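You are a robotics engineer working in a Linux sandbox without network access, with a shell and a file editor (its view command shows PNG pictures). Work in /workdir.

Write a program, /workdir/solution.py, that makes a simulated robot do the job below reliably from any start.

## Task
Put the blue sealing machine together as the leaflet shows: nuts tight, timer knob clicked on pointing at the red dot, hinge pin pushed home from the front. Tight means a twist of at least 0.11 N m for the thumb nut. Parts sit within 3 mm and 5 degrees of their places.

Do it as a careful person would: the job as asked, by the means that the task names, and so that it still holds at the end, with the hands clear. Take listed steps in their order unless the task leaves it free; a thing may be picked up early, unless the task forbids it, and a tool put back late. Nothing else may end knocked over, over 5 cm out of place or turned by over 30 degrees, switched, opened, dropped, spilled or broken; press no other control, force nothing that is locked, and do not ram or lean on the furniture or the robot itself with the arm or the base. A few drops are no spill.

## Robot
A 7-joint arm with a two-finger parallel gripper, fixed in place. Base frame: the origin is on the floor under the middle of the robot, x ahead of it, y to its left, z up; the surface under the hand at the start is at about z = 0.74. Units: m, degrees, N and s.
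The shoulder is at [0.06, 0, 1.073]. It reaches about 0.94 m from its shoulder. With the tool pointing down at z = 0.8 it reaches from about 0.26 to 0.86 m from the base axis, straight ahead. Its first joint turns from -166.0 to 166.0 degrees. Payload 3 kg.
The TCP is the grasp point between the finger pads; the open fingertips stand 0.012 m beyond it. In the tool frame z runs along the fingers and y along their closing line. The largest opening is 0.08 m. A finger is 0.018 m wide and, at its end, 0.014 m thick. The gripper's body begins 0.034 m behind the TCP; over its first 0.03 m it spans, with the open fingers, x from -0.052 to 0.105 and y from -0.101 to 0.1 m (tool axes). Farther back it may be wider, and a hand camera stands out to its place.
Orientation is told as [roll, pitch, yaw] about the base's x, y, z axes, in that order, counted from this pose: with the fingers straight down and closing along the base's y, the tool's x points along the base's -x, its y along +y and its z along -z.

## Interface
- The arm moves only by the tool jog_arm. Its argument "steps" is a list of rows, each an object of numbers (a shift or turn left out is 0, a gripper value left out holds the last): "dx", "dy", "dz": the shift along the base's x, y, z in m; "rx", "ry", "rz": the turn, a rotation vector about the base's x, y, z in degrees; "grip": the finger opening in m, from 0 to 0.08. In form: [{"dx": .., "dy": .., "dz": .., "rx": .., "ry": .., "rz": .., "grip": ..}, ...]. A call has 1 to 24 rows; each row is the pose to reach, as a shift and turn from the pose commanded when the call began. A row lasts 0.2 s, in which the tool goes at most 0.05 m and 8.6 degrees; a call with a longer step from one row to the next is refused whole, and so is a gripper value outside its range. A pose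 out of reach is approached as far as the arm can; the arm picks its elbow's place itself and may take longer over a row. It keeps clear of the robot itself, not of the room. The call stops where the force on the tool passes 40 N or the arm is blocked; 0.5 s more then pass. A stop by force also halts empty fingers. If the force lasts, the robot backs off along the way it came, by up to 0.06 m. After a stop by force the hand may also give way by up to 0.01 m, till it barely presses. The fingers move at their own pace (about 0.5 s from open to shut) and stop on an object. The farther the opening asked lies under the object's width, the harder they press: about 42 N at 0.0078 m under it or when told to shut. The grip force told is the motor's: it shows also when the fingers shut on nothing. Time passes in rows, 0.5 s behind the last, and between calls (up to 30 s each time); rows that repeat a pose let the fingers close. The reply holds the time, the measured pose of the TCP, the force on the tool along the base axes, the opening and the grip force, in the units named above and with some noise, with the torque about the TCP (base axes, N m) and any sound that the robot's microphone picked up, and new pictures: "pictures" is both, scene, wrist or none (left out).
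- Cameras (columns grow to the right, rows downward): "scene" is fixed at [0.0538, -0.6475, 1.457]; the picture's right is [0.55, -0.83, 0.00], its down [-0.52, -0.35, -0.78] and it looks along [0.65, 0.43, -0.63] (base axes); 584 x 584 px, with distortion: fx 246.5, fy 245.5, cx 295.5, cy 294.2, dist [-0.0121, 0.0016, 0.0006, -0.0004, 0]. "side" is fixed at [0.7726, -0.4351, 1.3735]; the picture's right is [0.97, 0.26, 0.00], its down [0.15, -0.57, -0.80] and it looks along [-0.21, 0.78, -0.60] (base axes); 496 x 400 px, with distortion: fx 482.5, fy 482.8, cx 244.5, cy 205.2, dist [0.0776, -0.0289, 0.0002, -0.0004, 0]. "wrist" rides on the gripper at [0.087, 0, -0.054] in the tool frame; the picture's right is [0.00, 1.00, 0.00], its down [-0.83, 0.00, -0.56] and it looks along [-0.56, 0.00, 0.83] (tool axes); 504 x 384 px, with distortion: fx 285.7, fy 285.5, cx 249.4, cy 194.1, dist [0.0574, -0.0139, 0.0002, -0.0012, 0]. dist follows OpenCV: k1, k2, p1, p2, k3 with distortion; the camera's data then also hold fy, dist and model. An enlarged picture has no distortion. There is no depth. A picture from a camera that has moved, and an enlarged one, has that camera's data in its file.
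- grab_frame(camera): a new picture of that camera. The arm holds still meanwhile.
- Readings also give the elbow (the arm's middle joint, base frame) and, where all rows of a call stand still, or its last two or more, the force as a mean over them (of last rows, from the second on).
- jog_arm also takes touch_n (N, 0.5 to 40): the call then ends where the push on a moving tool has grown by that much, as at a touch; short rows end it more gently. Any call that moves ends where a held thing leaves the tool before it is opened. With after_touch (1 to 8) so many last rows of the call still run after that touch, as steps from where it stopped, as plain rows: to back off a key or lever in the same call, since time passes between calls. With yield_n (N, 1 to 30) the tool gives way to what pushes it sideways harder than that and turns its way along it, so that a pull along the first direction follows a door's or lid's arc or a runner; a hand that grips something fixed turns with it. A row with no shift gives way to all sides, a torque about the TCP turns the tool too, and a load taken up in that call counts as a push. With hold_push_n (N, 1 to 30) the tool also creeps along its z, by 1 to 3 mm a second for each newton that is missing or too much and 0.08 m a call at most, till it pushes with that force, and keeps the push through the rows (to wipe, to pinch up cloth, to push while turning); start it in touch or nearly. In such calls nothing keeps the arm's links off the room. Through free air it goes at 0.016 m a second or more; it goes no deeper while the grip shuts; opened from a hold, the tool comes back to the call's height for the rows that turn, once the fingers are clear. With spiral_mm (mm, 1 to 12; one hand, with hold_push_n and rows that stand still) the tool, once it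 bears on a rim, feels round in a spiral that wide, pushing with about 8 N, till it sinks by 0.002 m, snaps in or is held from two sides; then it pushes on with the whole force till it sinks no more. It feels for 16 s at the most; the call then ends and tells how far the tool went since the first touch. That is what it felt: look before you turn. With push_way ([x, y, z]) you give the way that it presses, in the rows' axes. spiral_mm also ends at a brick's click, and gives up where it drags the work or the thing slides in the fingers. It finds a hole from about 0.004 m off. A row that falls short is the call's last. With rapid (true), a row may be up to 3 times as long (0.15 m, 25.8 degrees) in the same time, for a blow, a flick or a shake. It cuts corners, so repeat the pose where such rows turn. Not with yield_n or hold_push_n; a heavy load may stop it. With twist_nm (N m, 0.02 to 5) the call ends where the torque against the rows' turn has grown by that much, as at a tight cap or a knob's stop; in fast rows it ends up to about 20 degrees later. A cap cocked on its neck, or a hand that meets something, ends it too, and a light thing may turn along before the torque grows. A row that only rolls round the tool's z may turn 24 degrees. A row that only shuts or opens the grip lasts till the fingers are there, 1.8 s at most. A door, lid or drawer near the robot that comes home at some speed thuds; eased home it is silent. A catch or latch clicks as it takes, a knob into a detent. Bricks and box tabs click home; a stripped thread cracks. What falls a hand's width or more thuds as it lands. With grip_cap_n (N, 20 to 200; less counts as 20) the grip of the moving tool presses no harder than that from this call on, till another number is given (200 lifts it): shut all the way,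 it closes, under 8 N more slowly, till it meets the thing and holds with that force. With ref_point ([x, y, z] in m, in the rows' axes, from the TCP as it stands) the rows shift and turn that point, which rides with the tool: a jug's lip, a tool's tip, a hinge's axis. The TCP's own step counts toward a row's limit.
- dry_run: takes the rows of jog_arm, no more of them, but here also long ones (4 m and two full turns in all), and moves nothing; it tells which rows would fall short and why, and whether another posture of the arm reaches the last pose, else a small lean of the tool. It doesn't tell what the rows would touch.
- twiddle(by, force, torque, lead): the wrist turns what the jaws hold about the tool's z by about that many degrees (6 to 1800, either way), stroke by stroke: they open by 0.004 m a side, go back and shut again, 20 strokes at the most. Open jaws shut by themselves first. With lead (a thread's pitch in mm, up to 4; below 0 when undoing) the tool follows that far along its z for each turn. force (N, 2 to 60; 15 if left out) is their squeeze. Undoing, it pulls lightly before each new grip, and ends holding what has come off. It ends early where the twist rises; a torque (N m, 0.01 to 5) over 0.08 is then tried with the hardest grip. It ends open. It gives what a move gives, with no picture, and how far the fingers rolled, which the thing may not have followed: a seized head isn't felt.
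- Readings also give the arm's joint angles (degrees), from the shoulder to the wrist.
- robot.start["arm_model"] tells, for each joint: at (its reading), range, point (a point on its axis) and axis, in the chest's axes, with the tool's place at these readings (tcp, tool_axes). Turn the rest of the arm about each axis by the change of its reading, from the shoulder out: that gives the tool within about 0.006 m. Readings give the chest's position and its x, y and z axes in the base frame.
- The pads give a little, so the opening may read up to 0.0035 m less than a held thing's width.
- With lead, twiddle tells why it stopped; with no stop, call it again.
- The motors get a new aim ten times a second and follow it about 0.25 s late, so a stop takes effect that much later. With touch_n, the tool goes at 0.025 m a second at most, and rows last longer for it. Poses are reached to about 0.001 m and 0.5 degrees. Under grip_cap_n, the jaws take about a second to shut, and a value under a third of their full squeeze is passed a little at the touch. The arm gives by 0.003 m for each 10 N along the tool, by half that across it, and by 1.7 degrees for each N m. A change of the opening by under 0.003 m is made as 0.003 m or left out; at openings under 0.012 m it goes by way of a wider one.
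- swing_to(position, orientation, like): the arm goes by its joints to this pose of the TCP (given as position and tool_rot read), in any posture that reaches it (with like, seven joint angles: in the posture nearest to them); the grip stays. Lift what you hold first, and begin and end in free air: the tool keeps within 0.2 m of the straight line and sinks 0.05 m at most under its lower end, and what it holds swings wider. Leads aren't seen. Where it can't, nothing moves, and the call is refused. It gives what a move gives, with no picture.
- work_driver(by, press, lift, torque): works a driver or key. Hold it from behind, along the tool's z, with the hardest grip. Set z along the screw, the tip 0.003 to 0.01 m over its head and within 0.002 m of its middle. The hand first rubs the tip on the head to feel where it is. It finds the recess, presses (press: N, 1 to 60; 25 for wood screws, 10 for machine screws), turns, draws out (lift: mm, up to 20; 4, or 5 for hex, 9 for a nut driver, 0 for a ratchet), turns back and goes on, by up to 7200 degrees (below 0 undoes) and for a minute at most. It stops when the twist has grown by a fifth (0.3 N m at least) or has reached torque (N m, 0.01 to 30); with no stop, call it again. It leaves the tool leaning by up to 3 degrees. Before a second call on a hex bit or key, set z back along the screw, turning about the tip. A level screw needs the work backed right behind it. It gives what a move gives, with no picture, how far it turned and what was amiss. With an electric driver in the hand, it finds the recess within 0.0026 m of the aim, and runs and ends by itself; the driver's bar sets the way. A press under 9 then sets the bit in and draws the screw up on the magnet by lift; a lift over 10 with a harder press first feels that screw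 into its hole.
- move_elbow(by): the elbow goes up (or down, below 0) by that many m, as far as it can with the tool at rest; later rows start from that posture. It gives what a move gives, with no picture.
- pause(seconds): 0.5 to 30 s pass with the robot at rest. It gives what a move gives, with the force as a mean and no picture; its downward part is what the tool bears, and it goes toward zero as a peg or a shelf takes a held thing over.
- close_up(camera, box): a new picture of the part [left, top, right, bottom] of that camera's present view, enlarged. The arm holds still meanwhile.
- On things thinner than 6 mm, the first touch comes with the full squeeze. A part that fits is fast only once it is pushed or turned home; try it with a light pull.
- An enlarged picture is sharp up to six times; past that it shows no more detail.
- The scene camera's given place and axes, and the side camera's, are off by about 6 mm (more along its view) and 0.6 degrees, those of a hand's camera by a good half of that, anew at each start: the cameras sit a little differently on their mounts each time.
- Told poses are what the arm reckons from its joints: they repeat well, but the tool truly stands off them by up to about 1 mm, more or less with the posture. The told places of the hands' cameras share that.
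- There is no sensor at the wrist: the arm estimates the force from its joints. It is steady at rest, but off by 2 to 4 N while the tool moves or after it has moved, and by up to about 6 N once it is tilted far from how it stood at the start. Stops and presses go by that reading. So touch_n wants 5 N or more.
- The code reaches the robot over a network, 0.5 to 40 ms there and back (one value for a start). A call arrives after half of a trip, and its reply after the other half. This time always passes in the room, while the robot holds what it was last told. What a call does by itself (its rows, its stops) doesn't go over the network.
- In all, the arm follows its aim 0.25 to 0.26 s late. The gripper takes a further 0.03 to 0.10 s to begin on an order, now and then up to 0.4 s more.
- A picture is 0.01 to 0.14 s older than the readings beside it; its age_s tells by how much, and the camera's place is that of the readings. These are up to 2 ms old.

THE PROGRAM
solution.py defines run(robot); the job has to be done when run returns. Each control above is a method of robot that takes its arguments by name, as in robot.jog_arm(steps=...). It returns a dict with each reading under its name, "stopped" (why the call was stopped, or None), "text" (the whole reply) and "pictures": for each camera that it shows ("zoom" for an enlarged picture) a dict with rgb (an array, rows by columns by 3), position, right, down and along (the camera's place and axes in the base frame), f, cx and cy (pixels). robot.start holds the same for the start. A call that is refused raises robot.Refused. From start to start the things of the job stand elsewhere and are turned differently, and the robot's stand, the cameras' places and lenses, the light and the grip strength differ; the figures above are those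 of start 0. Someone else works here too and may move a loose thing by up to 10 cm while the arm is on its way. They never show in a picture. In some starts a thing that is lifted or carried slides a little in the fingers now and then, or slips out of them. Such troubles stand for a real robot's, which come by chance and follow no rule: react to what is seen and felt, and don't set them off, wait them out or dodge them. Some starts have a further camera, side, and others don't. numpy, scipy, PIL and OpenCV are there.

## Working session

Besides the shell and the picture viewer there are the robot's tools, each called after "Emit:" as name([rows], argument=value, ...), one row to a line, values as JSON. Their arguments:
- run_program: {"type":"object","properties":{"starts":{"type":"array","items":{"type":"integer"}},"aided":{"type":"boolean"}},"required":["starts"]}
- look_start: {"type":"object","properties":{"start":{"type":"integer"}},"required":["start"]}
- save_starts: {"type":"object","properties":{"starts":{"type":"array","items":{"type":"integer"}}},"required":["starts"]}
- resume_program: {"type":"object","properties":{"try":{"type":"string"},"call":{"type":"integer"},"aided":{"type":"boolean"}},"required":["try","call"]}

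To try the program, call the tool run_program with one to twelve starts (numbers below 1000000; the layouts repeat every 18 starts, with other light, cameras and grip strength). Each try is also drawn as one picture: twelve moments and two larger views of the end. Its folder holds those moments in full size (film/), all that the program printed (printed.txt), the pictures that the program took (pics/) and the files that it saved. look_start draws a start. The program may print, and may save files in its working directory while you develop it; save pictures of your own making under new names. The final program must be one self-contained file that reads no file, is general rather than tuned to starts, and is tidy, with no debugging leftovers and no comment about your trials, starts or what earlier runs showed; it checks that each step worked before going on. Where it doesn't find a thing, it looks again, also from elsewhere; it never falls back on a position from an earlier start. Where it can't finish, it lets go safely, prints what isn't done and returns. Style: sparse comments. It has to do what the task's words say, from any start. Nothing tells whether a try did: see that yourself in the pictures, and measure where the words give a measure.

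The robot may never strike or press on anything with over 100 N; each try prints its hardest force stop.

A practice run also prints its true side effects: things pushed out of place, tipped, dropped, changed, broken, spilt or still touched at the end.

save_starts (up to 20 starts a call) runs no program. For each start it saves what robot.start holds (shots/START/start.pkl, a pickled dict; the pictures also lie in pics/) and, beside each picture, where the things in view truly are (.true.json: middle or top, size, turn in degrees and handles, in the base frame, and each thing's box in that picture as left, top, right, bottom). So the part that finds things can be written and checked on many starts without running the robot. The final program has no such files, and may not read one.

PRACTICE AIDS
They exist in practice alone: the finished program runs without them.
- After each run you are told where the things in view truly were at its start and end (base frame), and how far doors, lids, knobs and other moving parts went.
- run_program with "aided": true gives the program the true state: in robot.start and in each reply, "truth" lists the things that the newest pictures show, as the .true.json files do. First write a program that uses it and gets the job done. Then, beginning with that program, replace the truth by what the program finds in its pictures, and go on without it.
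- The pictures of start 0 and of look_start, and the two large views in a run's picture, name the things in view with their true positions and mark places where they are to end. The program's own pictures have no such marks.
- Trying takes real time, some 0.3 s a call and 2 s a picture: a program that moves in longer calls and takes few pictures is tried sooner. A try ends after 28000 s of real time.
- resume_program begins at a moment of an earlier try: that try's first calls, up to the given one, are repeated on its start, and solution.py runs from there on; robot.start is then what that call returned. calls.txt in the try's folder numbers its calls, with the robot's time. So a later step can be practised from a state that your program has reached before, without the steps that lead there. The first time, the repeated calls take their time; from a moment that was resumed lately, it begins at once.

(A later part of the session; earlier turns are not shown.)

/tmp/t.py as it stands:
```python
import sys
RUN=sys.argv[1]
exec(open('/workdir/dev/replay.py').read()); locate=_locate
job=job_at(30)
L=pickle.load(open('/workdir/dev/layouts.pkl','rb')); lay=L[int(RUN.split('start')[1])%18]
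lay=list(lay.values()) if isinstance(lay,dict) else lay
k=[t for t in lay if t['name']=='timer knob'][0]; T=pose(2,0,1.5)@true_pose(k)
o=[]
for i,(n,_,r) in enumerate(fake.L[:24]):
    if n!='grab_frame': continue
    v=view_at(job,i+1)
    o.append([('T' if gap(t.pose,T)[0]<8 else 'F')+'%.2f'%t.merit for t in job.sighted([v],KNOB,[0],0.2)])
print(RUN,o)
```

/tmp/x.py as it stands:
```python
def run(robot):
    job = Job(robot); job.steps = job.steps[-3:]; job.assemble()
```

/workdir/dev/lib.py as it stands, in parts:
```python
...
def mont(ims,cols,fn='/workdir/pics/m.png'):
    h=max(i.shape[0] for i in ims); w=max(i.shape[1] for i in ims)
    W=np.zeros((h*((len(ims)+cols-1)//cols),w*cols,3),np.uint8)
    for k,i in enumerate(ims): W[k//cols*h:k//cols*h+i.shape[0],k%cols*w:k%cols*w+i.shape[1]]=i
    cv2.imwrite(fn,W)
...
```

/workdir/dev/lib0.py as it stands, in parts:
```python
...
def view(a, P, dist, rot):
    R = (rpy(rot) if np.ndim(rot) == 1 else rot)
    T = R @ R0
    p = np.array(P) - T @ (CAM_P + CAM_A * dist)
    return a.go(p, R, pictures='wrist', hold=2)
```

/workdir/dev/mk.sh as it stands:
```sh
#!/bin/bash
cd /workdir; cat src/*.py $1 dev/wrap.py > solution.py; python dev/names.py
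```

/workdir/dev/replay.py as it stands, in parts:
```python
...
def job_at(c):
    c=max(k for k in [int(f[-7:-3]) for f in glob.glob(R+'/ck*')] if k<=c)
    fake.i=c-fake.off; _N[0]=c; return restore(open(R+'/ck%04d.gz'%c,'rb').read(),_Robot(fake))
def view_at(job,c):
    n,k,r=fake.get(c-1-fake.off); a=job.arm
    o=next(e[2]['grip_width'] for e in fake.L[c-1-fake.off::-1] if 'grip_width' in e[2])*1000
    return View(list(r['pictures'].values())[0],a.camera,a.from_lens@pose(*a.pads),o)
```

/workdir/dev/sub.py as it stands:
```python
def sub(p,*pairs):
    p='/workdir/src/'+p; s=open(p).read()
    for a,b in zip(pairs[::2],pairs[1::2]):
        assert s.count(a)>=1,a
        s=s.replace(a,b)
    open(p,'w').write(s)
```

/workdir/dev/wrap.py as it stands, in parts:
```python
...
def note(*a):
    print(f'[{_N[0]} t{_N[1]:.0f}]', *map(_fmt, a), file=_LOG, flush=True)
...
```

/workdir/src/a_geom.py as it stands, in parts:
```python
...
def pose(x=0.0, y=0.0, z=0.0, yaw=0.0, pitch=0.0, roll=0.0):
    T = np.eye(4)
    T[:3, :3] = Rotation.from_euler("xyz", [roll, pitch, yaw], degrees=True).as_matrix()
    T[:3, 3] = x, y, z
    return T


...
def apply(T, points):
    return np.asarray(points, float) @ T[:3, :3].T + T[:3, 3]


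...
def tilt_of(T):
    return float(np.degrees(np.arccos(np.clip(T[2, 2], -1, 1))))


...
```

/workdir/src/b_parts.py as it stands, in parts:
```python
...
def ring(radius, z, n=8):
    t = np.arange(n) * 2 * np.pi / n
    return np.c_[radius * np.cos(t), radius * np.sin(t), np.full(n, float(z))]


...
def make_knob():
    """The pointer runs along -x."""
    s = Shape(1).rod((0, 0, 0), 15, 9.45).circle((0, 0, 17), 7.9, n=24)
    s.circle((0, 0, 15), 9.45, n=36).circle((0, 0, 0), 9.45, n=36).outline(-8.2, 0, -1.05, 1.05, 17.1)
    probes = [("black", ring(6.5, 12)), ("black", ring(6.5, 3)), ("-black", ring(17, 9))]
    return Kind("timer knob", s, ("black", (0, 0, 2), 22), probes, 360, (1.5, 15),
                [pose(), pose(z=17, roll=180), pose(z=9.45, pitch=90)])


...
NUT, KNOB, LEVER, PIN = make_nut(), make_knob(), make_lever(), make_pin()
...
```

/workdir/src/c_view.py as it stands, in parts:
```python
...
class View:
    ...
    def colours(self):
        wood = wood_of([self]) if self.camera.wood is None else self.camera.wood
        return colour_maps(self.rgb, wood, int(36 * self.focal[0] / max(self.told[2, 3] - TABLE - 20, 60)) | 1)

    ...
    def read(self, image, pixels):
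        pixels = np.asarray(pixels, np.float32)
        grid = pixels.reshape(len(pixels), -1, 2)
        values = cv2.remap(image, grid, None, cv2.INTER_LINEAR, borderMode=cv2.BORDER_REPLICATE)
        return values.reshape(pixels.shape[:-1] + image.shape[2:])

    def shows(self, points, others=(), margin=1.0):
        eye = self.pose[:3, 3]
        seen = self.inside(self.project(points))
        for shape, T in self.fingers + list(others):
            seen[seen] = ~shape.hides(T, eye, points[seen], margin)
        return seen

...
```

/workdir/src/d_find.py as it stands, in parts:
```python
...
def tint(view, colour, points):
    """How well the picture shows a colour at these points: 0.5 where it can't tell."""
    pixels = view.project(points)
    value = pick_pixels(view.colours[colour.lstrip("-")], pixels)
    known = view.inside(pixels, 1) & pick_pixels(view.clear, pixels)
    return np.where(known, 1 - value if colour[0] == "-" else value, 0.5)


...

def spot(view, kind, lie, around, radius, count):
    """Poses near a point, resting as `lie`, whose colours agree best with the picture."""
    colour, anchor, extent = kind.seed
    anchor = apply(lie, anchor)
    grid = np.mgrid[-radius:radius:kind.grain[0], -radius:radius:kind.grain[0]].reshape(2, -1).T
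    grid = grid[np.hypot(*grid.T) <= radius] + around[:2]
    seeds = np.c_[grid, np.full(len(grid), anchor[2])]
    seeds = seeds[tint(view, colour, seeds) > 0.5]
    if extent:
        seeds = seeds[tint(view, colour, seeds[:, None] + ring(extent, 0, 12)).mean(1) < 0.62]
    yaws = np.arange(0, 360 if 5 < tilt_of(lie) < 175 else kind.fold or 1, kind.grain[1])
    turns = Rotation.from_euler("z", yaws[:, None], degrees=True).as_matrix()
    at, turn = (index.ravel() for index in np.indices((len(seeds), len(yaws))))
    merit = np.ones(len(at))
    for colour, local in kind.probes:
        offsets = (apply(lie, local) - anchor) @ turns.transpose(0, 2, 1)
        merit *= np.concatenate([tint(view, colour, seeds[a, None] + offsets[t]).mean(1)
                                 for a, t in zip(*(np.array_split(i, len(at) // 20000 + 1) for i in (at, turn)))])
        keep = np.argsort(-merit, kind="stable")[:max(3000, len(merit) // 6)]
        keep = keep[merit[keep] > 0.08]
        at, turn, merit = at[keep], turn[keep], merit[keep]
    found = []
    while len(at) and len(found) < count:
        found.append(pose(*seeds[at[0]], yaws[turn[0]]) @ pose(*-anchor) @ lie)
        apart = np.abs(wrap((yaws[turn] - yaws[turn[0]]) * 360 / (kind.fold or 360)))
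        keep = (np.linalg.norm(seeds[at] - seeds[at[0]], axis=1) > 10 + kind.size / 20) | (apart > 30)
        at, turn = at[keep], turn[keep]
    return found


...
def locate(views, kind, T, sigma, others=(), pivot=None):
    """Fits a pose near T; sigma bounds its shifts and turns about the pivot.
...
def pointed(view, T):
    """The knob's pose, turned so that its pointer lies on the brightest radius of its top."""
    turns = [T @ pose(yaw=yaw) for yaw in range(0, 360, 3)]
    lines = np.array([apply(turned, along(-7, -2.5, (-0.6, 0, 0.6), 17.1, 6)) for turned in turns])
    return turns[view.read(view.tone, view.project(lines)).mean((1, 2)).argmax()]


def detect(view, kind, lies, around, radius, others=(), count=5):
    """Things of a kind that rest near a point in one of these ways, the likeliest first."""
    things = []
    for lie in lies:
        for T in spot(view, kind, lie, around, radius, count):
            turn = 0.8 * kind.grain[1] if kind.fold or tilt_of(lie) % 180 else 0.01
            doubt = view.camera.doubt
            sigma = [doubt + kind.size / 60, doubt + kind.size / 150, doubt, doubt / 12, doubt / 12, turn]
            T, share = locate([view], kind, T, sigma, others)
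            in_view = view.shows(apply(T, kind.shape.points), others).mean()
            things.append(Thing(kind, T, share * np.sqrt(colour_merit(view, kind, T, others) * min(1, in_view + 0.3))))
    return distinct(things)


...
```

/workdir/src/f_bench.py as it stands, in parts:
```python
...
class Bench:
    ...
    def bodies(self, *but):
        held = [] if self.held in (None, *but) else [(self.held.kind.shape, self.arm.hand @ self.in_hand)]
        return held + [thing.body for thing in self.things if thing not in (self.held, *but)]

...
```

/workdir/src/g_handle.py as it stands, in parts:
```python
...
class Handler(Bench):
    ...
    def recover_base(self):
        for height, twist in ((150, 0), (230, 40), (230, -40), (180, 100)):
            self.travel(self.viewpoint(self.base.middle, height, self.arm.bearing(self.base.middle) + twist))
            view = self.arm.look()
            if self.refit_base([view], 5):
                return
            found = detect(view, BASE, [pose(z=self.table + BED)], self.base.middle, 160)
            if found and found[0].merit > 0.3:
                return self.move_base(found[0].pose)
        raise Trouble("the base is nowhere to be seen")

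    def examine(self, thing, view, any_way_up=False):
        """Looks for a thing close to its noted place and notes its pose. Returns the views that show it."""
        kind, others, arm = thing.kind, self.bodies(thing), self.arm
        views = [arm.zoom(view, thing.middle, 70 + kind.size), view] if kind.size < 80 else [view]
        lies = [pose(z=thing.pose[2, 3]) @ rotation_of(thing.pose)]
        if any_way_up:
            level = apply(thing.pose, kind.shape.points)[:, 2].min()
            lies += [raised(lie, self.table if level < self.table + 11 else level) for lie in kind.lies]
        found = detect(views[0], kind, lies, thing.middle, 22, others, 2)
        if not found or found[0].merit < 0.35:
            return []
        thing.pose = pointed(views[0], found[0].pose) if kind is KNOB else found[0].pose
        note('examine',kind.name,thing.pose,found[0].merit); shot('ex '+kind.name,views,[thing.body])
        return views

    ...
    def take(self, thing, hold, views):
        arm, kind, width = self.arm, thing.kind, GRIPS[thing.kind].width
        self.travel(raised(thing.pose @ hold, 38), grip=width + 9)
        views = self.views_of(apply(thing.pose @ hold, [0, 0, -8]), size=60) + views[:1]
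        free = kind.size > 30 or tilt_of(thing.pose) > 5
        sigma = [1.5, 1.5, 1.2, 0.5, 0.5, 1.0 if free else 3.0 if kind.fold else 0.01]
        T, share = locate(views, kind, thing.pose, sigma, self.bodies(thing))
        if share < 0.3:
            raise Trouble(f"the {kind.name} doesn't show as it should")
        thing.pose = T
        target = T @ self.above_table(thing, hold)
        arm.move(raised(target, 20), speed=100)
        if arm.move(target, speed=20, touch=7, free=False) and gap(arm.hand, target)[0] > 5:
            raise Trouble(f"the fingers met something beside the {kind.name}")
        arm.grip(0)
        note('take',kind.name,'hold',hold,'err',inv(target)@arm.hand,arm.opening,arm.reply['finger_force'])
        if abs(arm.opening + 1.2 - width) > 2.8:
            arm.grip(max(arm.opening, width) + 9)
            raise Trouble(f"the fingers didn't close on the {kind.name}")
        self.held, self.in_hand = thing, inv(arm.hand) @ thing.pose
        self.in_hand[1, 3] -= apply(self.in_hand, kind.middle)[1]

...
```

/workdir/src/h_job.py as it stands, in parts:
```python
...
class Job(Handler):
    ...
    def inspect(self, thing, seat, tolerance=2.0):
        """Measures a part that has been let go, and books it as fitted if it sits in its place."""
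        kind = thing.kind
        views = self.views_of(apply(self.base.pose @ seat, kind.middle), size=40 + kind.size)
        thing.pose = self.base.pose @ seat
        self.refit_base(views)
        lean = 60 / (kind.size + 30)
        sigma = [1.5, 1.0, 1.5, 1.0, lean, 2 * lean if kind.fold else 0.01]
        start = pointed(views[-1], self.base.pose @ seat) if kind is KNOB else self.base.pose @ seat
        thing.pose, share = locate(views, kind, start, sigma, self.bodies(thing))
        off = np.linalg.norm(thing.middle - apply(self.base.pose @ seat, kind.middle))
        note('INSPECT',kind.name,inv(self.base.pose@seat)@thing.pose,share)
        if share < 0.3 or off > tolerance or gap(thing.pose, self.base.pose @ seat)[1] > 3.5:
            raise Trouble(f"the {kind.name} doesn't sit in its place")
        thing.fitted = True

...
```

```bash
cd /workdir && cat > /tmp/t2.py <<'E'
import sys
RUN='013_start28'
exec(open('/workdir/dev/replay.py').read()); locate=_locate
job=job_at(30)
T=pose(791.8,-28,741)
ims=[]
for c in (2,6):
    v=view_at(job,c)
    for t in job.things: print(t.kind.name,v.shows(apply(T,[[0,0,8]]),[t.body]),end=';')
    print([ (col,tint(v,col,apply(T,l)).mean()) for col,l in KNOB.probes])
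    for P in spot(v,KNOB,pose(z=741),T[:3,3],420,7): note(P)
    for t in detect(v,KNOB,[pose(z=741)],T[:3,3],420,job.bodies(),7): note(t.pose,t.merit)
    ims+=[v.rgb[:,:,::-1],cv2.cvtColor(np.uint8(255*v.colours['black']),8)]
mont(ims,2)
E
python /tmp/t2.py
```

```text
base [ True];leaflet [ True];pressing arm [ True];pin block [ True];clamp plate [ True];clamp plate [ True];insulating bar [ True];wire cover [ True];heating wire [ True];thumb nut [ True];thumb nut [ True];thumb nut [ True];thumb nut [ True];[('black', np.float32(0.9213456)), ('black', np.float32(0.75966406)), ('-black', np.float32(0.9270003))]
[22 t0] <791.8 -31.0 741.0|r0.0 p0.0 y0.0>
[22 t0] <791.8 -31.0 741.0|r0.0 p0.0 y45.0>
[22 t0] <791.8 -31.0 741.0|r0.0 p0.0 y90.0>
[22 t0] <791.8 -31.0 741.0|r0.0 p0.0 y135.0>
[22 t0] <791.8 -31.0 741.0|r0.0 p0.0 y180.0>
[22 t0] <791.8 -31.0 741.0|r0.0 p0.0 y-135.0>
[22 t0] <791.8 -31.0 741.0|r0.0 p0.0 y-90.0>
[22 t0] <792.1 -29.0 740.4|r0.0 p-0.0 y-89.4> 0.70
base [ True];leaflet [ True];pressing arm [ True];pin block [ True];clamp plate [ True];clamp plate [ True];insulating bar [ True];wire cover [ True];heating wire [ True];thumb nut [ True];thumb nut [ True];thumb nut [ True];thumb nut [ True];[('black', np.float32(0.9865333)), ('black', np.float32(0.5773176)), ('-black', np.float32(1.0))]
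[22 t0] <650.8 -347.5 741.0|r0.0 p0.0 y0.0>
[22 t0] <650.8 -347.5 741.0|r0.0 p0.0 y45.0>
[22 t0] <650.8 -347.5 741.0|r0.0 p0.0 y90.0>
[22 t0] <650.8 -347.5 741.0|r0.0 p0.0 y135.0>
[22 t0] <650.8 -347.5 741.0|r0.0 p0.0 y180.0>
[22 t0] <650.8 -347.5 741.0|r0.0 p0.0 y-135.0>
[22 t0] <650.8 -347.5 741.0|r0.0 p0.0 y-90.0>
[22 t0] <651.2 -347.7 741.2|r0.0 p-0.0 y90.7> 0.24
```

View /workdir/pics/m.png

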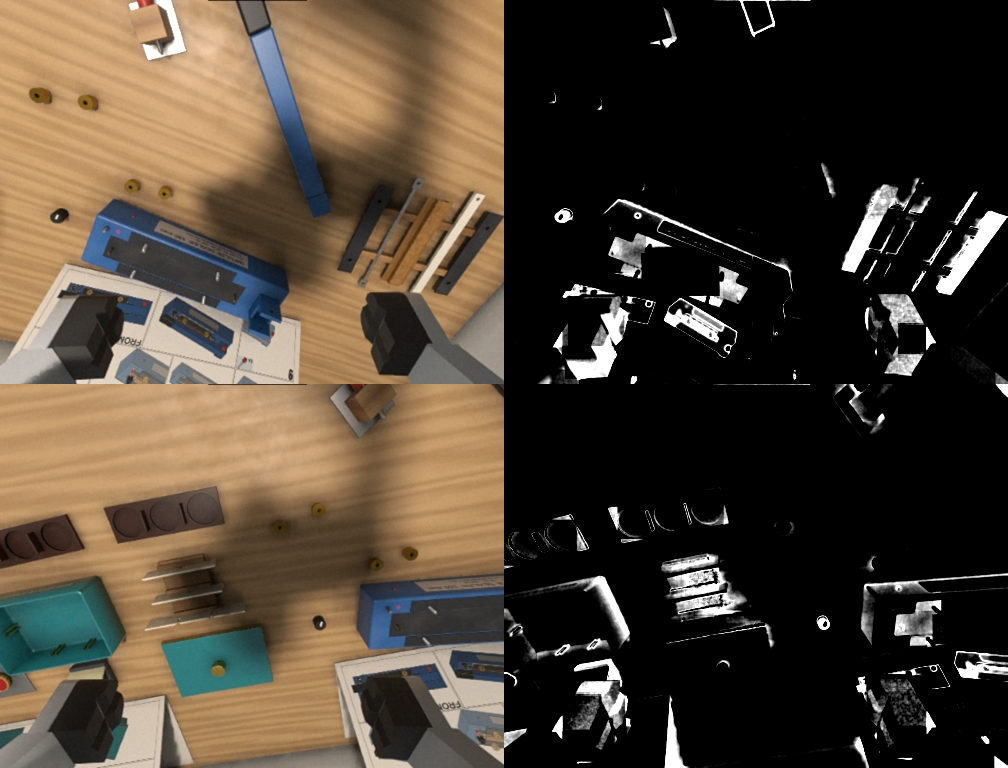

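```bash
cd /workdir && python - <<'E'
exec(open('dev/sub.py').read())
sub('b_parts.py','''("black", (0, 0, 2), 22), probes, 360,''','''("black", (0, 0, 4), 22), probes, 0,''','ring(6.5, 3)','ring(6, 5)')
sub('d_find.py','def spot(view, kind, lie, around, radius, count):','def spot(view, kind, lie, around, radius, others, count):',
'''    yaws = np.arange(0, 360 if''','''    seeds = seeds[view.shows(seeds, others, -2)]
    yaws = np.arange(0, 360 if''','spot(view, kind, lie, around, radius, count):','spot(view, kind, lie, around, radius, others, count):',
'''            in_view = view''','''            if kind is KNOB and tilt_of(T) < 10:
                T, share = locate([view], kind, pointed(view, T), [1, 1, 0.5, 0.1, 0.1, 4], others)
            in_view = view''')
sub('g_handle.py','pointed(views[0], found[0].pose) if kind is KNOB else found[0].pose','found[0].pose','3.0 if kind.fold else 0.01','0.01 if kind is NUT else 3.0')
sub('h_job.py','2 * lean if kind.fold else 0.01','0.01 if kind is NUT else 2 * lean')
E
for r in 014_start0 014_start3 014_start5 013_start17 013_start28; do python /tmp/t.py $r & done; wait; dev/mk.sh /tmp/x.py
```

```text
014_start0 [['T0.74', 'F0.50'], ['T0.78'], ['F0.36', 'F0.34', 'F0.33', 'F0.33', 'F0.23', 'F0.23'], ['T0.72'], ['F0.30'], ['F0.29', 'F0.24'], ['F0.33', 'F0.26'], ['T0.71', 'F0.26', 'F0.23'], ['T0.71', 'F0.34', 'F0.25']]
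014_start5 [['T0.71', 'F0.32', 'F0.23'], ['T0.68', 'F0.33'], ['T0.75', 'F0.36', 'F0.34', 'F0.27'], ['T0.68', 'F0.36', 'F0.32'], ['F0.23'], ['T0.62', 'F0.40', 'F0.34', 'F0.32', 'F0.27'], ['F0.32', 'F0.24'], ['F0.33', 'F0.25', 'F0.20'], []]
013_start28 [['T0.77'], ['T0.63', 'F0.28'], ['T0.68', 'F0.23', 'F0.21'], ['T0.68', 'F0.26'], ['F0.41', 'F0.25'], ['T0.67', 'F0.32', 'F0.23'], [], ['T0.68', 'F0.46'], [], []]
013_start17 [['T0.66'], ['T0.75'], ['T0.75', 'F0.25', 'F0.22', 'F0.21'], ['T0.73'], ['F0.33', 'F0.24'], ['F0.39', 'F0.29', 'F0.26', 'F0.24', 'F0.21'], ['F0.33', 'F0.28', 'F0.23'], ['T0.71', 'F0.33', 'F0.24'], ['F0.22', 'F0.22'], ['F0.27', 'F0.25']]
014_start3 [['F0.31', 'F0.26', 'F0.25'], ['F0.23', 'F0.22'], ['T0.73'], ['T0.73', 'F0.29', 'F0.27', 'F0.23'], ['F0.27', 'F0.23'], ['F0.31', 'F0.22'], [], ['F0.33'], ['F0.27', 'F0.26', 'F0.23'], ['F0.41', 'F0.21']]
```

Emit:
run_program(starts=[0,3,5], aided=true)

```text
start 0: the program ran to its end; ended at 124 s after 79 calls; force stops 7, the hardest at 59 N; side effects: spare case is still touched; spare knob is still touched; picture: runs/015_start0/film.png
truly, at the start (base frame, m): sealer base middle [0.695, 0.236, 0.788], turned -102.0 degrees; insulating bar middle [0.606, 0.602, 0.754], turned 13.0 degrees; heating wire middle [0.626, 0.514, 0.753], turned 13.0 degrees; wire cover middle [0.616, 0.557, 0.756], turned 13.0 degrees; clamp plate middle [0.596, 0.644, 0.753], turned 13.0 degrees; clamp plate middle [0.635, 0.474, 0.753], turned 13.0 degrees; pressing arm middle [0.471, 0.321, 0.755], turned -85.0 degrees; hinge pin middle [0.485, 0.108, 0.767], turned -60.0 degrees; thumb nut middle [0.556, 0.1, 0.747], turned 87.0 degrees; thumb nut middle [0.585, 0.044, 0.747], turned 86.0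 degrees; thumb nut middle [0.65, 0.011, 0.747], turned 88.0 degrees; thumb nut middle [0.607, -0.009, 0.747], turned 116.0 degrees; timer knob middle [0.834, 0.109, 0.748], turned -80.0 degrees; short divider middle [0.6, -0.166, 0.759], turned -90.0 degrees; tartlet insert middle [0.525, -0.166, 0.751], turned -91.0 degrees; short divider middle [0.64, -0.166, 0.759], turned -90.0 degrees
truly, at the end (base frame, m): sealer base middle [0.684, 0.173, 0.897], turned -86.0 degrees; insulating bar middle [0.606, 0.602, 0.754], turned 13.0 degrees; heating wire middle [0.626, 0.514, 0.753], turned 13.0 degrees; wire cover middle [0.616, 0.557, 0.756], turned 13.0 degrees; clamp plate middle [0.596, 0.644, 0.753], turned 13.0 degrees; clamp plate middle [0.635, 0.474, 0.753], turned 13.0 degrees; pressing arm middle [0.471, 0.321, 0.755], turned -85.0 degrees; hinge pin middle [0.485, 0.108, 0.767], turned -60.0 degrees; thumb nut middle [0.556, 0.1, 0.747], turned 87.0 degrees; thumb nut middle [0.585, 0.044, 0.747], turned 86.0 degrees; thumb nut middle [0.65, 0.011, 0.747], turned 88.0 degrees; thumb nut middle [0.607, -0.009, 0.747], turned 116.0 degrees; timer knob middle [0.677, 0.119, 1.021], turned -72.0 degrees; pin block middle [0.485, 0.108, 0.761], turned -60.0 degrees; long divider middle [0.68, -0.166, 0.759], turned -90.0 degrees; sealer leaflet middle [0.908, 0.366, 0.873], turned -84.0 degrees
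9, 10))
    ~~~~~~~~~~~~^^^^^^^^^^^^^^^^^^^^^^^^^^^^^^^^^^
  File "solution.py", line 1359, in line_up
    self.travel(self.hand_for(raised(seat, 45)))
    ~~~~~~~~~~~^^^^^^^^^^^^^^^^^^^^^^^^^^^^^^^^^
  File "solution.py", line 925, in travel
    arm.move(up, *way or [T], speed=170, grip=grip, dwell=1)
    ~~~~~~~~^^^^^^^^^^^^^^^^^^^^^^^^^^^^^^^^^^^^^^^^^^^^^^^^
  File "solution.py", line 799, in move
    raise Trouble(stopped)
<run_path>.Trouble: stopped in row 4: the force on the tool passed its limit at 57 N (the readings are from after the stop); the commanded pose is now the measured one

start 3: the program ran to its end; ended at 204 s after 114 calls; force stops 0; side effects: spare arm is still touched; picture: runs/015_start3/film.png
truly, at the start (base frame, m): sealer base middle [0.491, 0.127, 0.788], turned 84.0 degrees; insulating bar middle [0.652, 0.52, 0.754], turned -14.0 degrees; heating wire middle [0.629, 0.431, 0.753], turned -14.0 degrees; wire cover middle [0.64, 0.475, 0.756], turned -14.0 degrees; clamp plate middle [0.663, 0.561, 0.753], turned -14.0 degrees; clamp plate middle [0.619, 0.392, 0.753], turned -14.0 degrees; pressing arm middle [0.753, 0.168, 0.755], turned -111.0 degrees; hinge pin middle [0.615, 0.004, 0.767], turned -72.0 degrees; thumb nut middle [0.654, 0.08, 0.747], turned 65.0 degrees; thumb nut middle [0.687, -0.069, 0.747], turned 78.0 degrees; thumb nut middle [0.737, -0.012, 0.747], turned 21.0 degrees; thumb nut middle [0.855, -0.072, 0.747], turned 123.0 degrees; timer knob middle [0.891, -0.029, 0.748], turned -171.0 degrees; parts rest middle [0.641, 0.476, 0.746], turned -104.0 degrees
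truly, at the end (base frame, m): sealer base middle [0.491, 0.127, 0.788], turned 84.0 degrees; insulating bar middle [0.652, 0.52, 0.754], turned -14.0 degrees; heating wire middle [0.629, 0.431, 0.753], turned -14.0 degrees; wire cover middle [0.64, 0.475, 0.756], turned -14.0 degrees; clamp plate middle [0.663, 0.561, 0.753], turned -14.0 degrees; clamp plate middle [0.619, 0.392, 0.753], turned -14.0 degrees; pressing arm middle [0.476, 0.123, 0.956], turned 16.0 degrees; hinge pin middle [0.615, 0.004, 0.767], turned -72.0 degrees; thumb nut middle [0.654, 0.08, 0.747], turned 65.0 degrees; thumb nut middle [0.687, -0.069, 0.747], turned 78.0 degrees; thumb nut middle [0.737, -0.012, 0.747], turned 21.0 degrees; thumb nut middle [0.855, -0.072, 0.747], turned 123.0 degrees; timer knob middle [0.534, 0.254, 0.807], turned 84.0 degrees; pin block middle [0.616, 0.004, 0.761], turned -72.0 degrees; tartlet insert middle [0.575, -0.216, 0.751], turned -91.0 degrees; short divider middle [0.65, -0.216, 0.759], turned -90.0 degrees
, line 1530, in run
    job = Job(robot); job.steps = job.steps[-3:]; job.assemble()
                                                  ~~~~~~~~~~~~^^
  File "solution.py", line 1337, in assemble
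    fit(self.fetch(kind, seats))
    ~~~^^^^^^^^^^^^^^^^^^^^^^^^^
  File "solution.py", line 1398, in lay
    self.line_up(raised(seat, {COVER: 10, LEVER: 24}.get(kind, 17 - seat[2, 3])), mark)
    ~~~~~~~~~~~~^^^^^^^^^^^^^^^^^^^^^^^^^^^^^^^^^^^^^^^^^^^^^^^^^^^^^^^^^^^^^^^^^^^^^^^
  File "solution.py", line 1364, in line_up
    raise Trouble("the base has moved")
<run_path>.Trouble: the base has moved

start 5: the program ran to its end; ended at 151 s after 112 calls; force stops 6, the hardest at 58 N; side effects: spare knob is still touched; picture: runs/015_start5/film.png
truly, at the start (base frame, m): sealer base middle [0.743, 0.34, 0.788], turned -90.0 degrees; insulating bar middle [0.561, 0.641, 0.754], turned -10.0 degrees; heating wire middle [0.545, 0.552, 0.753], turned -10.0 degrees; wire cover middle [0.553, 0.596, 0.756], turned -10.0 degrees; clamp plate middle [0.568, 0.684, 0.753], turned -10.0 degrees; clamp plate middle [0.538, 0.511, 0.753], turned -10.0 degrees; pressing arm middle [0.523, 0.291, 0.755], turned 143.0 degrees; hinge pin middle [0.53, 0.13, 0.767], turned -102.0 degrees; thumb nut middle [0.61, 0.142, 0.747], turned 164.0 degrees; thumb nut middle [0.591, 0.06, 0.747], turned 100.0 degrees; thumb nut middle [0.804, 0.147, 0.747], turned 110.0 degrees; thumb nut middle [0.653, 0.07, 0.747], turned 84.0 degrees; timer knob middle [0.727, 0.139, 0.748], turned -65.0 degrees; tartlet insert middle [0.525, -0.066, 0.751], turned -91.0 degrees; short divider middle [0.6, -0.066, 0.759], turned -90.0 degrees; short divider middle [0.64, -0.066, 0.759], turned -90.0 degrees
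truly, at the end (base frame, m): sealer base middle [0.744, 0.281, 0.892], turned -79.0 degrees; insulating bar middle [0.561, 0.641, 0.754], turned -10.0 degrees; heating wire middle [0.545, 0.552, 0.753], turned -10.0 degrees; wire cover middle [0.553, 0.596, 0.756], turned -10.0 degrees; clamp plate middle [0.568, 0.684, 0.753], turned -10.0 degrees; clamp plate middle [0.538, 0.511, 0.753], turned -10.0 degrees; pressing arm middle [0.523, 0.291, 0.755], turned 143.0 degrees; hinge pin middle [0.53, 0.13, 0.767], turned -102.0 degrees; thumb nut middle [0.61, 0.142, 0.747], turned 164.0 degrees; thumb nut middle [0.591, 0.06, 0.747], turned 100.0 degrees; thumb nut middle [0.804, 0.147, 0.747], turned 110.0 degrees; thumb nut middle [0.653, 0.07, 0.747], turned 84.0 degrees; timer knob middle [0.742, 0.215, 1.011], turned -66.0 degrees; sealer leaflet middle [0.916, 0.395, 0.873], turned -86.0 degrees; pin block middle [0.53, 0.129, 0.761], turned -102.0 degrees; teal lid middle [0.785, -0.056, 0.754], turned -90.0 degrees
9, 10))
    ~~~~~~~~~~~~^^^^^^^^^^^^^^^^^^^^^^^^^^^^^^^^^^
  File "solution.py", line 1359, in line_up
    self.travel(self.hand_for(raised(seat, 45)))
    ~~~~~~~~~~~^^^^^^^^^^^^^^^^^^^^^^^^^^^^^^^^^
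  File "solution.py", line 925, in travel
    arm.move(up, *way or [T], speed=170, grip=grip, dwell=1)
    ~~~~~~~~^^^^^^^^^^^^^^^^^^^^^^^^^^^^^^^^^^^^^^^^^^^^^^^^
  File "solution.py", line 799, in move
    raise Trouble(stopped)
<run_path>.Trouble: stopped in row 4: the force on the tool passed its limit at 41 N (the readings are from after the stop); the commanded pose is now the measured one
```

```bash
cd /workdir && for s in 0 5 3; do grep '^\[' runs/015_start$s/log.txt | grep -v 'STEP' | sed -n '2,40p' | grep -v '\]    take' | head -$([ $s = 3 ] && echo 34 || echo 16) | cut -c1-170; echo; done; grep -i -B2 -A2 'click' runs/015_start3/replies.txt | sed 's/joint angles[^|]*//' | cut -c1-400
```

```text
[22 t36]    survey leaflet <810.5 354.0 740.2|r0.0 p-0.2 y-83.7> moved <-4.6 3.3 0.8|r0.0 p0.0 y0.3> 0.97
[25 t52] examine timer knob <833.3 106.3 740.7|r-0.0 p0.0 y-81.7> 0.69
[31 t58] take timer knob hold <-0.0 -0.0 16.6|r0.0 p0.0 y90.0> err <0.1 0.3 0.7|r0.0 p0.2 y-0.2> 17.90 41.90
[34 t61]    refit_held knob <639.9 111.5 856.6|r0.1 p-0.1 y-101.8> moved <0.0 0.2 0.3|r-0.1 p-0.0 y-0.2> 0.68
[34 t61]    refit_held knob <639.5 111.6 857.0|r-0.2 p0.1 y-103.1> moved <-0.0 -0.2 0.6|r-0.4 p0.2 y-1.4> 0.79
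[34 t61]    refit_base base <689.8 214.2 799.6|r-0.0 p-0.1 y-101.7> moved <0.3 -0.5 0.8|r-0.0 p-0.0 y0.1> 0.83
[38 t63]    refit_held knob <639.0 110.7 815.7|r0.2 p-0.3 y-102.1> moved <0.1 -0.0 0.0|r0.2 p-0.2 y-0.3> 0.81
[38 t63]    refit_base base <689.6 214.2 799.6|r-0.0 p-0.1 y-101.6> moved <0.1 -0.2 -0.0|r-0.0 p0.0 y0.1> 0.82
[39 t64] lined <0.2 0.2 0.1|r0.2 p-0.2 y0.1>
[40 t66] knob <-0.2 0.2 0.3|r0.2 p-0.2 y0.1> [-0.9 -0.4 -0.4] False
[41 t67] knob <-0.2 0.2 -0.2|r0.2 p-0.2 y0.1> [-1.7  0.   2.7] False
[42 t68] knob <-0.2 0.2 -0.2|r0.2 p-0.2 y0.1> [-3.6 -0.2  7.2] False
[43 t69] knob <-0.3 0.3 -0.1|r0.2 p-0.2 y0.0> [-4.4 -0.4  9.1] False
[44 t70] knob <-0.4 0.3 -0.2|r0.2 p-0.1 y0.0> [-6.4 -0.8 13.7] False
[45 t71] knob <-0.4 0.3 -0.2|r0.2 p-0.1 y0.0> [-7.2 -0.9 15.8] False
[46 t72] knob <-0.3 -0.1 -1.3|r0.2 p-0.0 y0.0> [-8.1 -0.9 19.4] False

[22 t36]    survey leaflet <821.6 389.1 742.6|r0.0 p-0.1 y-86.2> moved <1.9 -2.7 -0.9|r-0.0 p0.0 y-0.1> 0.91
[25 t54] examine timer knob <729.2 138.9 741.9|r-0.0 p0.0 y-64.4> 0.83
[31 t60] take timer knob hold <0.4 -0.2 16.6|r0.0 p-6.0 y150.0> err <0.2 -0.4 -0.2|r0.1 p0.0 y0.0> 17.70 36.40
[34 t63]    refit_held knob <716.1 209.3 856.3|r-0.0 p0.0 y-90.2> moved <-0.1 0.0 0.1|r-0.1 p0.0 y-0.4> 0.79
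[34 t63]    refit_base base <745.2 320.6 799.3|r-0.0 p-0.1 y-90.1> moved <-0.4 -0.2 -0.4|r-0.0 p-0.0 y0.1> 0.88
[38 t64]    refit_held knob <715.8 209.0 815.0|r0.1 p-0.1 y-90.6> moved <0.3 -0.1 0.1|r0.1 p-0.2 y-0.4> 0.77
[38 t64]    refit_base base <745.1 320.5 799.4|r-0.0 p-0.1 y-89.9> moved <0.1 -0.2 0.1|r-0.0 p0.0 y0.1> 0.76
[39 t65] lined <-0.0 -0.1 -0.0|r0.1 p-0.1 y-0.2>
[40 t67] knob <-0.0 -0.1 1.1|r0.1 p-0.1 y-0.2> [ 0.5 -0.4  1.5] False
[41 t68] knob <-0.0 0.0 1.0|r0.1 p-0.1 y-0.2> [-0.1 -0.5  3.5] False
[42 t69] knob <0.1 0.0 1.0|r0.1 p0.0 y-0.2> [-2.3 -1.2  7.4] False
[43 t70] knob <0.1 0.0 0.9|r0.1 p0.0 y-0.2> [-3.1 -1.4  9.3] False
[44 t71] knob <0.1 0.2 0.9|r0.2 p-0.0 y-0.2> [-4.9 -1.8 12.9] False
[45 t72] knob <0.1 0.2 0.8|r0.2 p-0.0 y-0.2> [-5.7 -2.1 14.5] False
[46 t73] knob <0.4 -0.2 -0.0|r0.2 p0.1 y-0.1> [-8.  -3.2 17.5] False
[47 t74] knob <0.4 -0.1 -0.0|r0.4 p0.1 y-0.1> [-7.6 -2.7 18.4] False

[24 t39]    survey leaflet <878.9 222.4 743.1|r-0.1 p0.1 y-87.6> moved <-1.5 -3.1 -1.7|r-0.0 p-0.0 y-0.5> 0.94
[27 t56] examine timer knob <888.3 -29.2 742.0|r-0.0 p0.0 y-171.5> 0.71
[34 t69] take timer knob hold <1.3 -0.3 16.4|r0.0 p17.0 y-15.0> err <-0.4 0.4 0.2|r0.0 p0.0 y-0.1> 17.50 39.70
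[38 t75]    refit_held knob <531.3 252.6 856.7|r0.1 p-0.1 y83.7> moved <-0.0 0.1 0.1|r0.0 p-0.1 y0.0> 0.76
[38 t75]    refit_base base <491.7 145.8 799.9|r0.0 p0.1 y83.7> moved <0.2 -0.7 0.4|r0.0 p0.0 y-0.1> 0.99
[42 t76]    refit_held knob <532.3 252.8 816.4|r0.3 p-0.1 y83.7> moved <-0.3 0.1 0.3|r0.2 p0.0 y-0.0> 0.73
[42 t76]    refit_base base <491.8 146.0 800.0|r0.1 p0.1 y83.6> moved <0.2 -0.1 0.2|r0.1 p0.0 y-0.1> 0.99
[45 t80] lined <0.3 0.9 -0.1|r0.1 p-0.1 y0.1>
[46 t82] knob <-0.0 -0.5 0.0|r0.1 p-0.1 y0.1> [-0.2  1.   3. ] False
[47 t83] knob <0.1 -0.5 -0.1|r0.1 p-0.1 y0.0> [0.  0.3 5.4] False
[48 t84] knob <0.3 -0.7 -0.2|r0.1 p-0.1 y0.0> [-1.3 -0.5 10.7] False
[49 t85] knob <0.4 -0.9 -0.2|r-0.0 p-0.2 y0.0> [-0.6  0.2 12.2] False
[50 t86] knob <0.5 -0.9 -0.3|r-0.0 p-0.2 y0.0> [-2.1 -0.7 16.9] False
[51 t87] knob <0.3 -0.6 -1.4|r0.1 p-0.0 y0.0> [-3.8 -1.  17.8] False
[52 t88] knob <0.3 -0.6 -1.4|r0.0 p-0.0 y-0.1> [-4.1 -1.1 21.6] False
[53 t89] knob <0.3 -0.7 -1.4|r0.0 p-0.1 y0.0> [-5.7 -2.3 25.8] False
[54 t90] knob <0.3 -0.8 -1.4|r-0.1 p-0.2 y0.1> [-6.8 -3.  27.2] False
[55 t90] knob <0.3 -0.8 -1.5|r-0.1 p-0.2 y-0.0> [-8.2 -4.1 32. ] False
[60 t94]    refit_base base <492.0 146.0 799.8|r0.1 p0.1 y83.7> moved <0.1 -0.3 -0.2|r0.0 p0.0 y0.1> 0.98
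[60 t94]    inspect knob <532.9 252.8 800.3|r0.3 p0.2 y83.8> moved <-0.4 0.1 -0.4|r0.2 p0.2 y3.1> 0.78
[60 t94] INSPECT timer knob <-0.4 0.1 -0.4|r0.2 p0.2 y0.1> 0.78
[62 t100] examine pressing arm <797.8 295.5 760.8|r-0.0 p-0.0 y-110.3> 0.86
[68 t107] take pressing arm hold <137.0 0.0 5.6|r0.0 p0.0 y180.0> err <-0.1 0.0 0.4|r-0.0 p0.1 y0.3> 27.60 39.70
[68 t107] set down <431.4 491.8 767.3|r-0.0 p0.1 y-126.8>
[76 t128] examine pressing arm <348.6 380.5 761.3|r0.0 p-0.0 y53.1> 0.99
[82 t134] take pressing arm hold <137.0 0.0 5.6|r0.0 p0.0 y0.0> err <0.5 0.1 -0.2|r-0.0 p-0.1 y-0.1> 27.60 40.10
[84 t138]    refit_held arm <475.1 1.7 897.2|r0.1 p0.1 y83.6> moved <-0.0 0.2 -0.6|r-0.0 p-0.2 y-0.1> 0.97
[84 t138]    refit_base base <492.0 146.0 799.8|r0.1 p0.1 y83.7> moved <-0.0 0.0 -0.0|r-0.0 p0.0 y-0.0> 0.00
[86 t141]    refit_base base <490.8 145.8 799.3|r0.1 p0.1 y83.8> moved <-0.4 1.2 -0.5|r0.0 p-0.0 y0.1> 0.89
[86 t141] TROUBLE the base has moved
[88 t147]    refit_held arm <474.8 1.5 896.0|r0.2 p-0.0 y83.7> moved <0.0 -0.1 0.4|r0.0 p0.2 y0.0> 0.97
[88 t147]    refit_base base <490.8 145.8 799.3|r0.1 p0.1 y83.8> moved <0.0 -0.0 0.0|r0.0 p0.0 y0.0> 0.00
[90 t150]    refit_base base <490.8 145.7 799.3|r0.1 p0.1 y83.8> moved <-0.1 -0.0 0.0|r-0.0 p-0.0 y0.0> 0.93
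[90 t150] TROUBLE the base has moved
```

```bash
cd /workdir && grep '^\(46\|47\|48\|49\|50\|51\) ' runs/015_start0/replies.txt | sed 's/joint angles[^|]*//' | cut -c1-450;  grep '^\(51\) ' runs/015_start3/replies.txt | sed 's/joint angles[^|]*//' | cut -c1-450; grep -il 'sound\|heard' runs/*/replies.txt; grep -oh 'sound[^|]*\|heard[^|]*' runs/*/replies.txt | sort | uniq -c; python - <<'E'
import cv2,glob,numpy as np
fs=[sorted(glob.glob(f'runs/015_start3/v00{n}*'))[-1] for n in (60,84)]
ims=[cv2.imread(f) for f in fs]; w=max(i.shape[1] for i in ims)
cv2.imwrite('pics/m.png',np.vstack([np.pad(i,((0,0),(0,w-i.shape[1]),(0,0))) for i in ims]))
E
```

```text
46 jog_arm {} 2 t: 71.6 | position: [0.6395, 0.1135, 0.8162] | tool_rot: [-0.1, -0.1, -10.1] | wrist_force: [-8.1, -0.9, 19.4] | torque: [-0.1, 0.06, 0.11] | grip_width: 0.0179 | finger_force: 41.7 | | joints allow a turn about the tool's z of: [130.0, -270.0] | heard: snap
47 jog_arm {} 2 t: 72.5 | position: [0.6396, 0.1135, 0.8162] | tool_rot: [-0.1, -0.2, -10.1] | wrist_force: [-8.8, -0.9, 21.5] | torque: [-0.14, 0.07, 0.13] | grip_width: 0.0179 | finger_force: 42.7 | | joints allow a turn about the tool's z of: [130.0, -270.0]
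48 jog_arm {} 2 t: 73.4 | position: [0.6396, 0.1135, 0.8161] | tool_rot: [-0.2, -0.3, -10.1] | wrist_force: [-10.8, -1.6, 26.4] | torque: [-0.18, 0.05, 0.11] | grip_width: 0.0179 | finger_force: 42.4 | | joints allow a turn about the tool's z of: [130.0, -270.0]
49 jog_arm {} 2 t: 74.3 | position: [0.6399, 0.1133, 0.8156] | tool_rot: [-0.1, -0.3, -10.1] | wrist_force: [-11.6, -0.5, 27.5] | torque: [-0.26, 0.04, 0.12] | grip_width: 0.0179 | finger_force: 42.4 | | joints allow a turn about the tool's z of: [130.0, -270.0]
50 jog_arm {} 2 t: 75.3 | position: [0.6399, 0.1133, 0.8156] | tool_rot: [-0.1, -0.3, -10.1] | wrist_force: [-12.6, -0.8, 30.1] | torque: [-0.26, 0.07, 0.14] | grip_width: 0.0179 | finger_force: 42.0 | | joints allow a turn about the tool's z of: [130.0, -270.0]
51 jog_arm {} 1 t: 77.0 | position: [0.6398, 0.1133, 0.8156] | tool_rot: [0.0, -0.4, -10.1] | wrist_force: [-0.4, -0.4, 1.5] | mean force: [-0.69, -0.13, 1.26] | torque: [-0.03, -0.05, 0.04] | grip_width: 0.0257 | finger_force: 0.2 | | joints allow a turn about the tool's z of: [130.0, -270.0]
51 jog_arm {} 2 t: 86.7 | position: [0.5336, 0.2559, 0.8158] | tool_rot: [0.0, 17.1, 68.5] | wrist_force: [-3.8, -1.0, 17.8] | torque: [-0.16, -0.13, -0.02] | grip_width: 0.0175 | finger_force: 40.1 | | joints allow a turn about the tool's z of: [190.0, -210.0] | heard: snap
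runs/015_start0/replies.txt
runs/015_start3/replies.txt
runs/015_start5/replies.txt
      1 heard: pop
      4 heard: snap
```

View /workdir/pics/m.png

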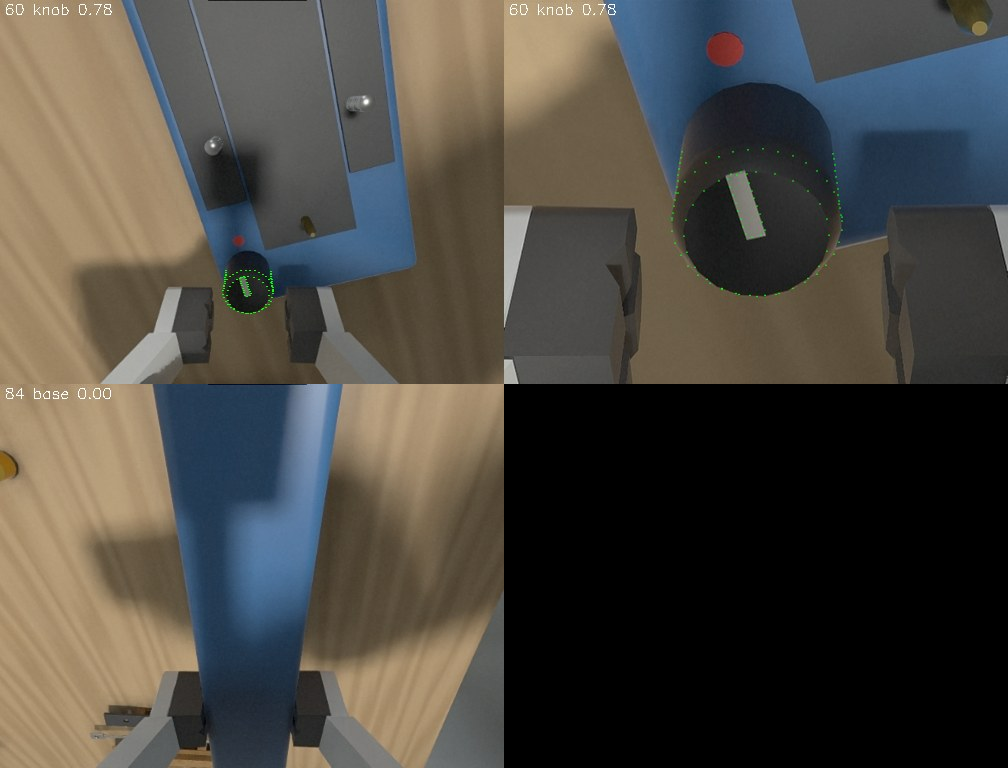

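```bash
cd /workdir && for s in 0 5; do grep -i -m3 'inspect\|TROUBLE' runs/015_start$s/log.txt | cut -c1-170; done;  python - <<'E'
import cv2,glob,numpy as np
fs=[sorted(glob.glob(f'runs/015_start{s}/v005[3-5]_knob*'))[0] for s in (0,5)]
cv2.imwrite('pics/m.png',np.hstack([cv2.imread(f)[:,504:] for f in fs]))
E
```

```text
[54 t78]    inspect knob <639.5 110.9 800.1|r-0.1 p0.6 y-91.3> moved <-0.1 0.4 -0.9|r-0.0 p0.6 y-1.6> 0.72
[54 t78] INSPECT timer knob <-0.2 0.3 -0.9|r-0.0 p0.6 y10.4> 0.72
[54 t78] TROUBLE the timer knob doesn't sit in its place
[54 t79]    inspect knob <715.8 208.7 800.8|r-0.1 p0.5 y-81.2> moved <0.5 -1.0 0.0|r-0.1 p0.6 y-0.1> 0.71
[54 t79] INSPECT timer knob <0.6 -0.9 0.0|r-0.1 p0.6 y8.9> 0.71
[54 t79] TROUBLE the timer knob doesn't sit in its place
```

View /workdir/pics/m.png

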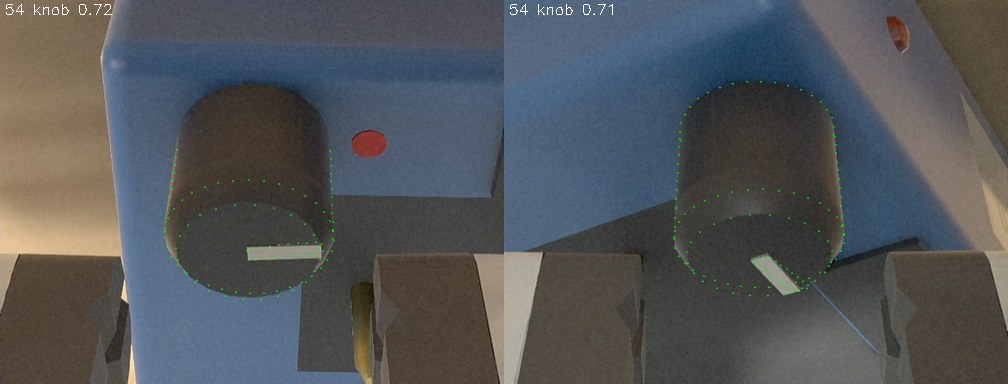

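```bash
cd /workdir && grep -il 'twiddle' runs/*/calls.txt; for f in $(grep -il 'twiddle' runs/*/calls.txt); do d=$(dirname $f); ls $d | grep -v '^v0' | tr '\n' ' '; grep -h -i 'roll\|twist' $d/*.txt | sed 's/joint angles[^|]*//' | cut -c1-420 | tail -4; done; grep -n twiddle dev/exp*.py | cut -c1-260
```

```text
runs/010_start27/calls.txt
runs/011_start27/calls.txt
calls.txt film film.png log.txt pics printed.txt replies.txt solution.py [58 t217] tw <-1.0 -0.1 7.8|r-1.0 p-0.1 y149.8> the twist at the wrist rose to the torque asked for
52 twiddle {'by': 360, 'force': 15, 'torque': 0.18, 'lead': 0.8} 0 t: 99.4 | position: [0.6902, 0.0672, 0.8265] | tool_rot: [0.1, -0.3, 12.6] | wrist_force: [-0.4, 0.4, 0.2] | mean force: [-0.32, 0.46, 0.24] | torque: [-0.1, -0.06, 0.13] | grip_width: 0.028 | finger_force: 0.1 | | fingers rolled: 360.0 | strokes: 4
55 twiddle {'by': 1800, 'force': 15, 'torque': 0.18, 'lead': 0.8} 0 t: 166.4 | position: [0.69, 0.0677, 0.8259] | tool_rot: [0.9, 0.6, -127.4] | wrist_force: [-0.8, -1.2, 1.0] | mean force: [-0.81, -1.16, 0.94] | torque: [-0.01, -0.1, 0.09] | grip_width: 0.028 | finger_force: 0.0 | | fingers rolled: 1220.0 | strokes: 8
58 twiddle {'by': 1800, 'force': 15, 'torque': 0.18, 'lead': 0.8} 0 t: 216.8 | position: [0.6896, 0.0677, 0.826] | tool_rot: [-0.9, -0.3, 70.5] | wrist_force: [0.2, -1.9, 1.6] | mean force: [0.15, -1.99, 1.64] | torque: [0.04, 0.15, 0.15] | grip_width: 0.026 | finger_force: 0.1 | | fingers rolled: 576.0 | strokes: 6 | stopped: the twist at the wrist rose to the torque asked for
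calls.txt film film.png log.txt pics printed.txt solution.py tw90 82.7 [691.   67.8 824.6] [-0.1, 0.0, -77.2] [-0.5, -0.7, -0.3] 0.08 0.028 0.0 fingers rolled: 90.0 strokes: 2
tw170 99.6 [690.6  67.4 824.2] [-0.2, 0.3, -37.4] [-0.4, -0.2, 0.3] 0.22 0.028 0.1 fingers rolled: 170.0 strokes: 3
dev/exp2.py:26:        r = a.take(robot.twiddle(by=360 if k == 0 else 1800, force=15, torque=0.18, lead=0.8)); a.resync()
```

```bash
cd /workdir && grep -l 'twist_nm' runs/*/solution.py; grep -h 'twist_nm' runs/*/replies.txt | sed 's/joint angles[^|]*//; s/position.*torque:/torque:/' | cut -c1-250 | head -24; grep -n -B3 -A6 twist_nm dev/exp2.py | cut -c1-200
```

```text
runs/011_start27/solution.py
```

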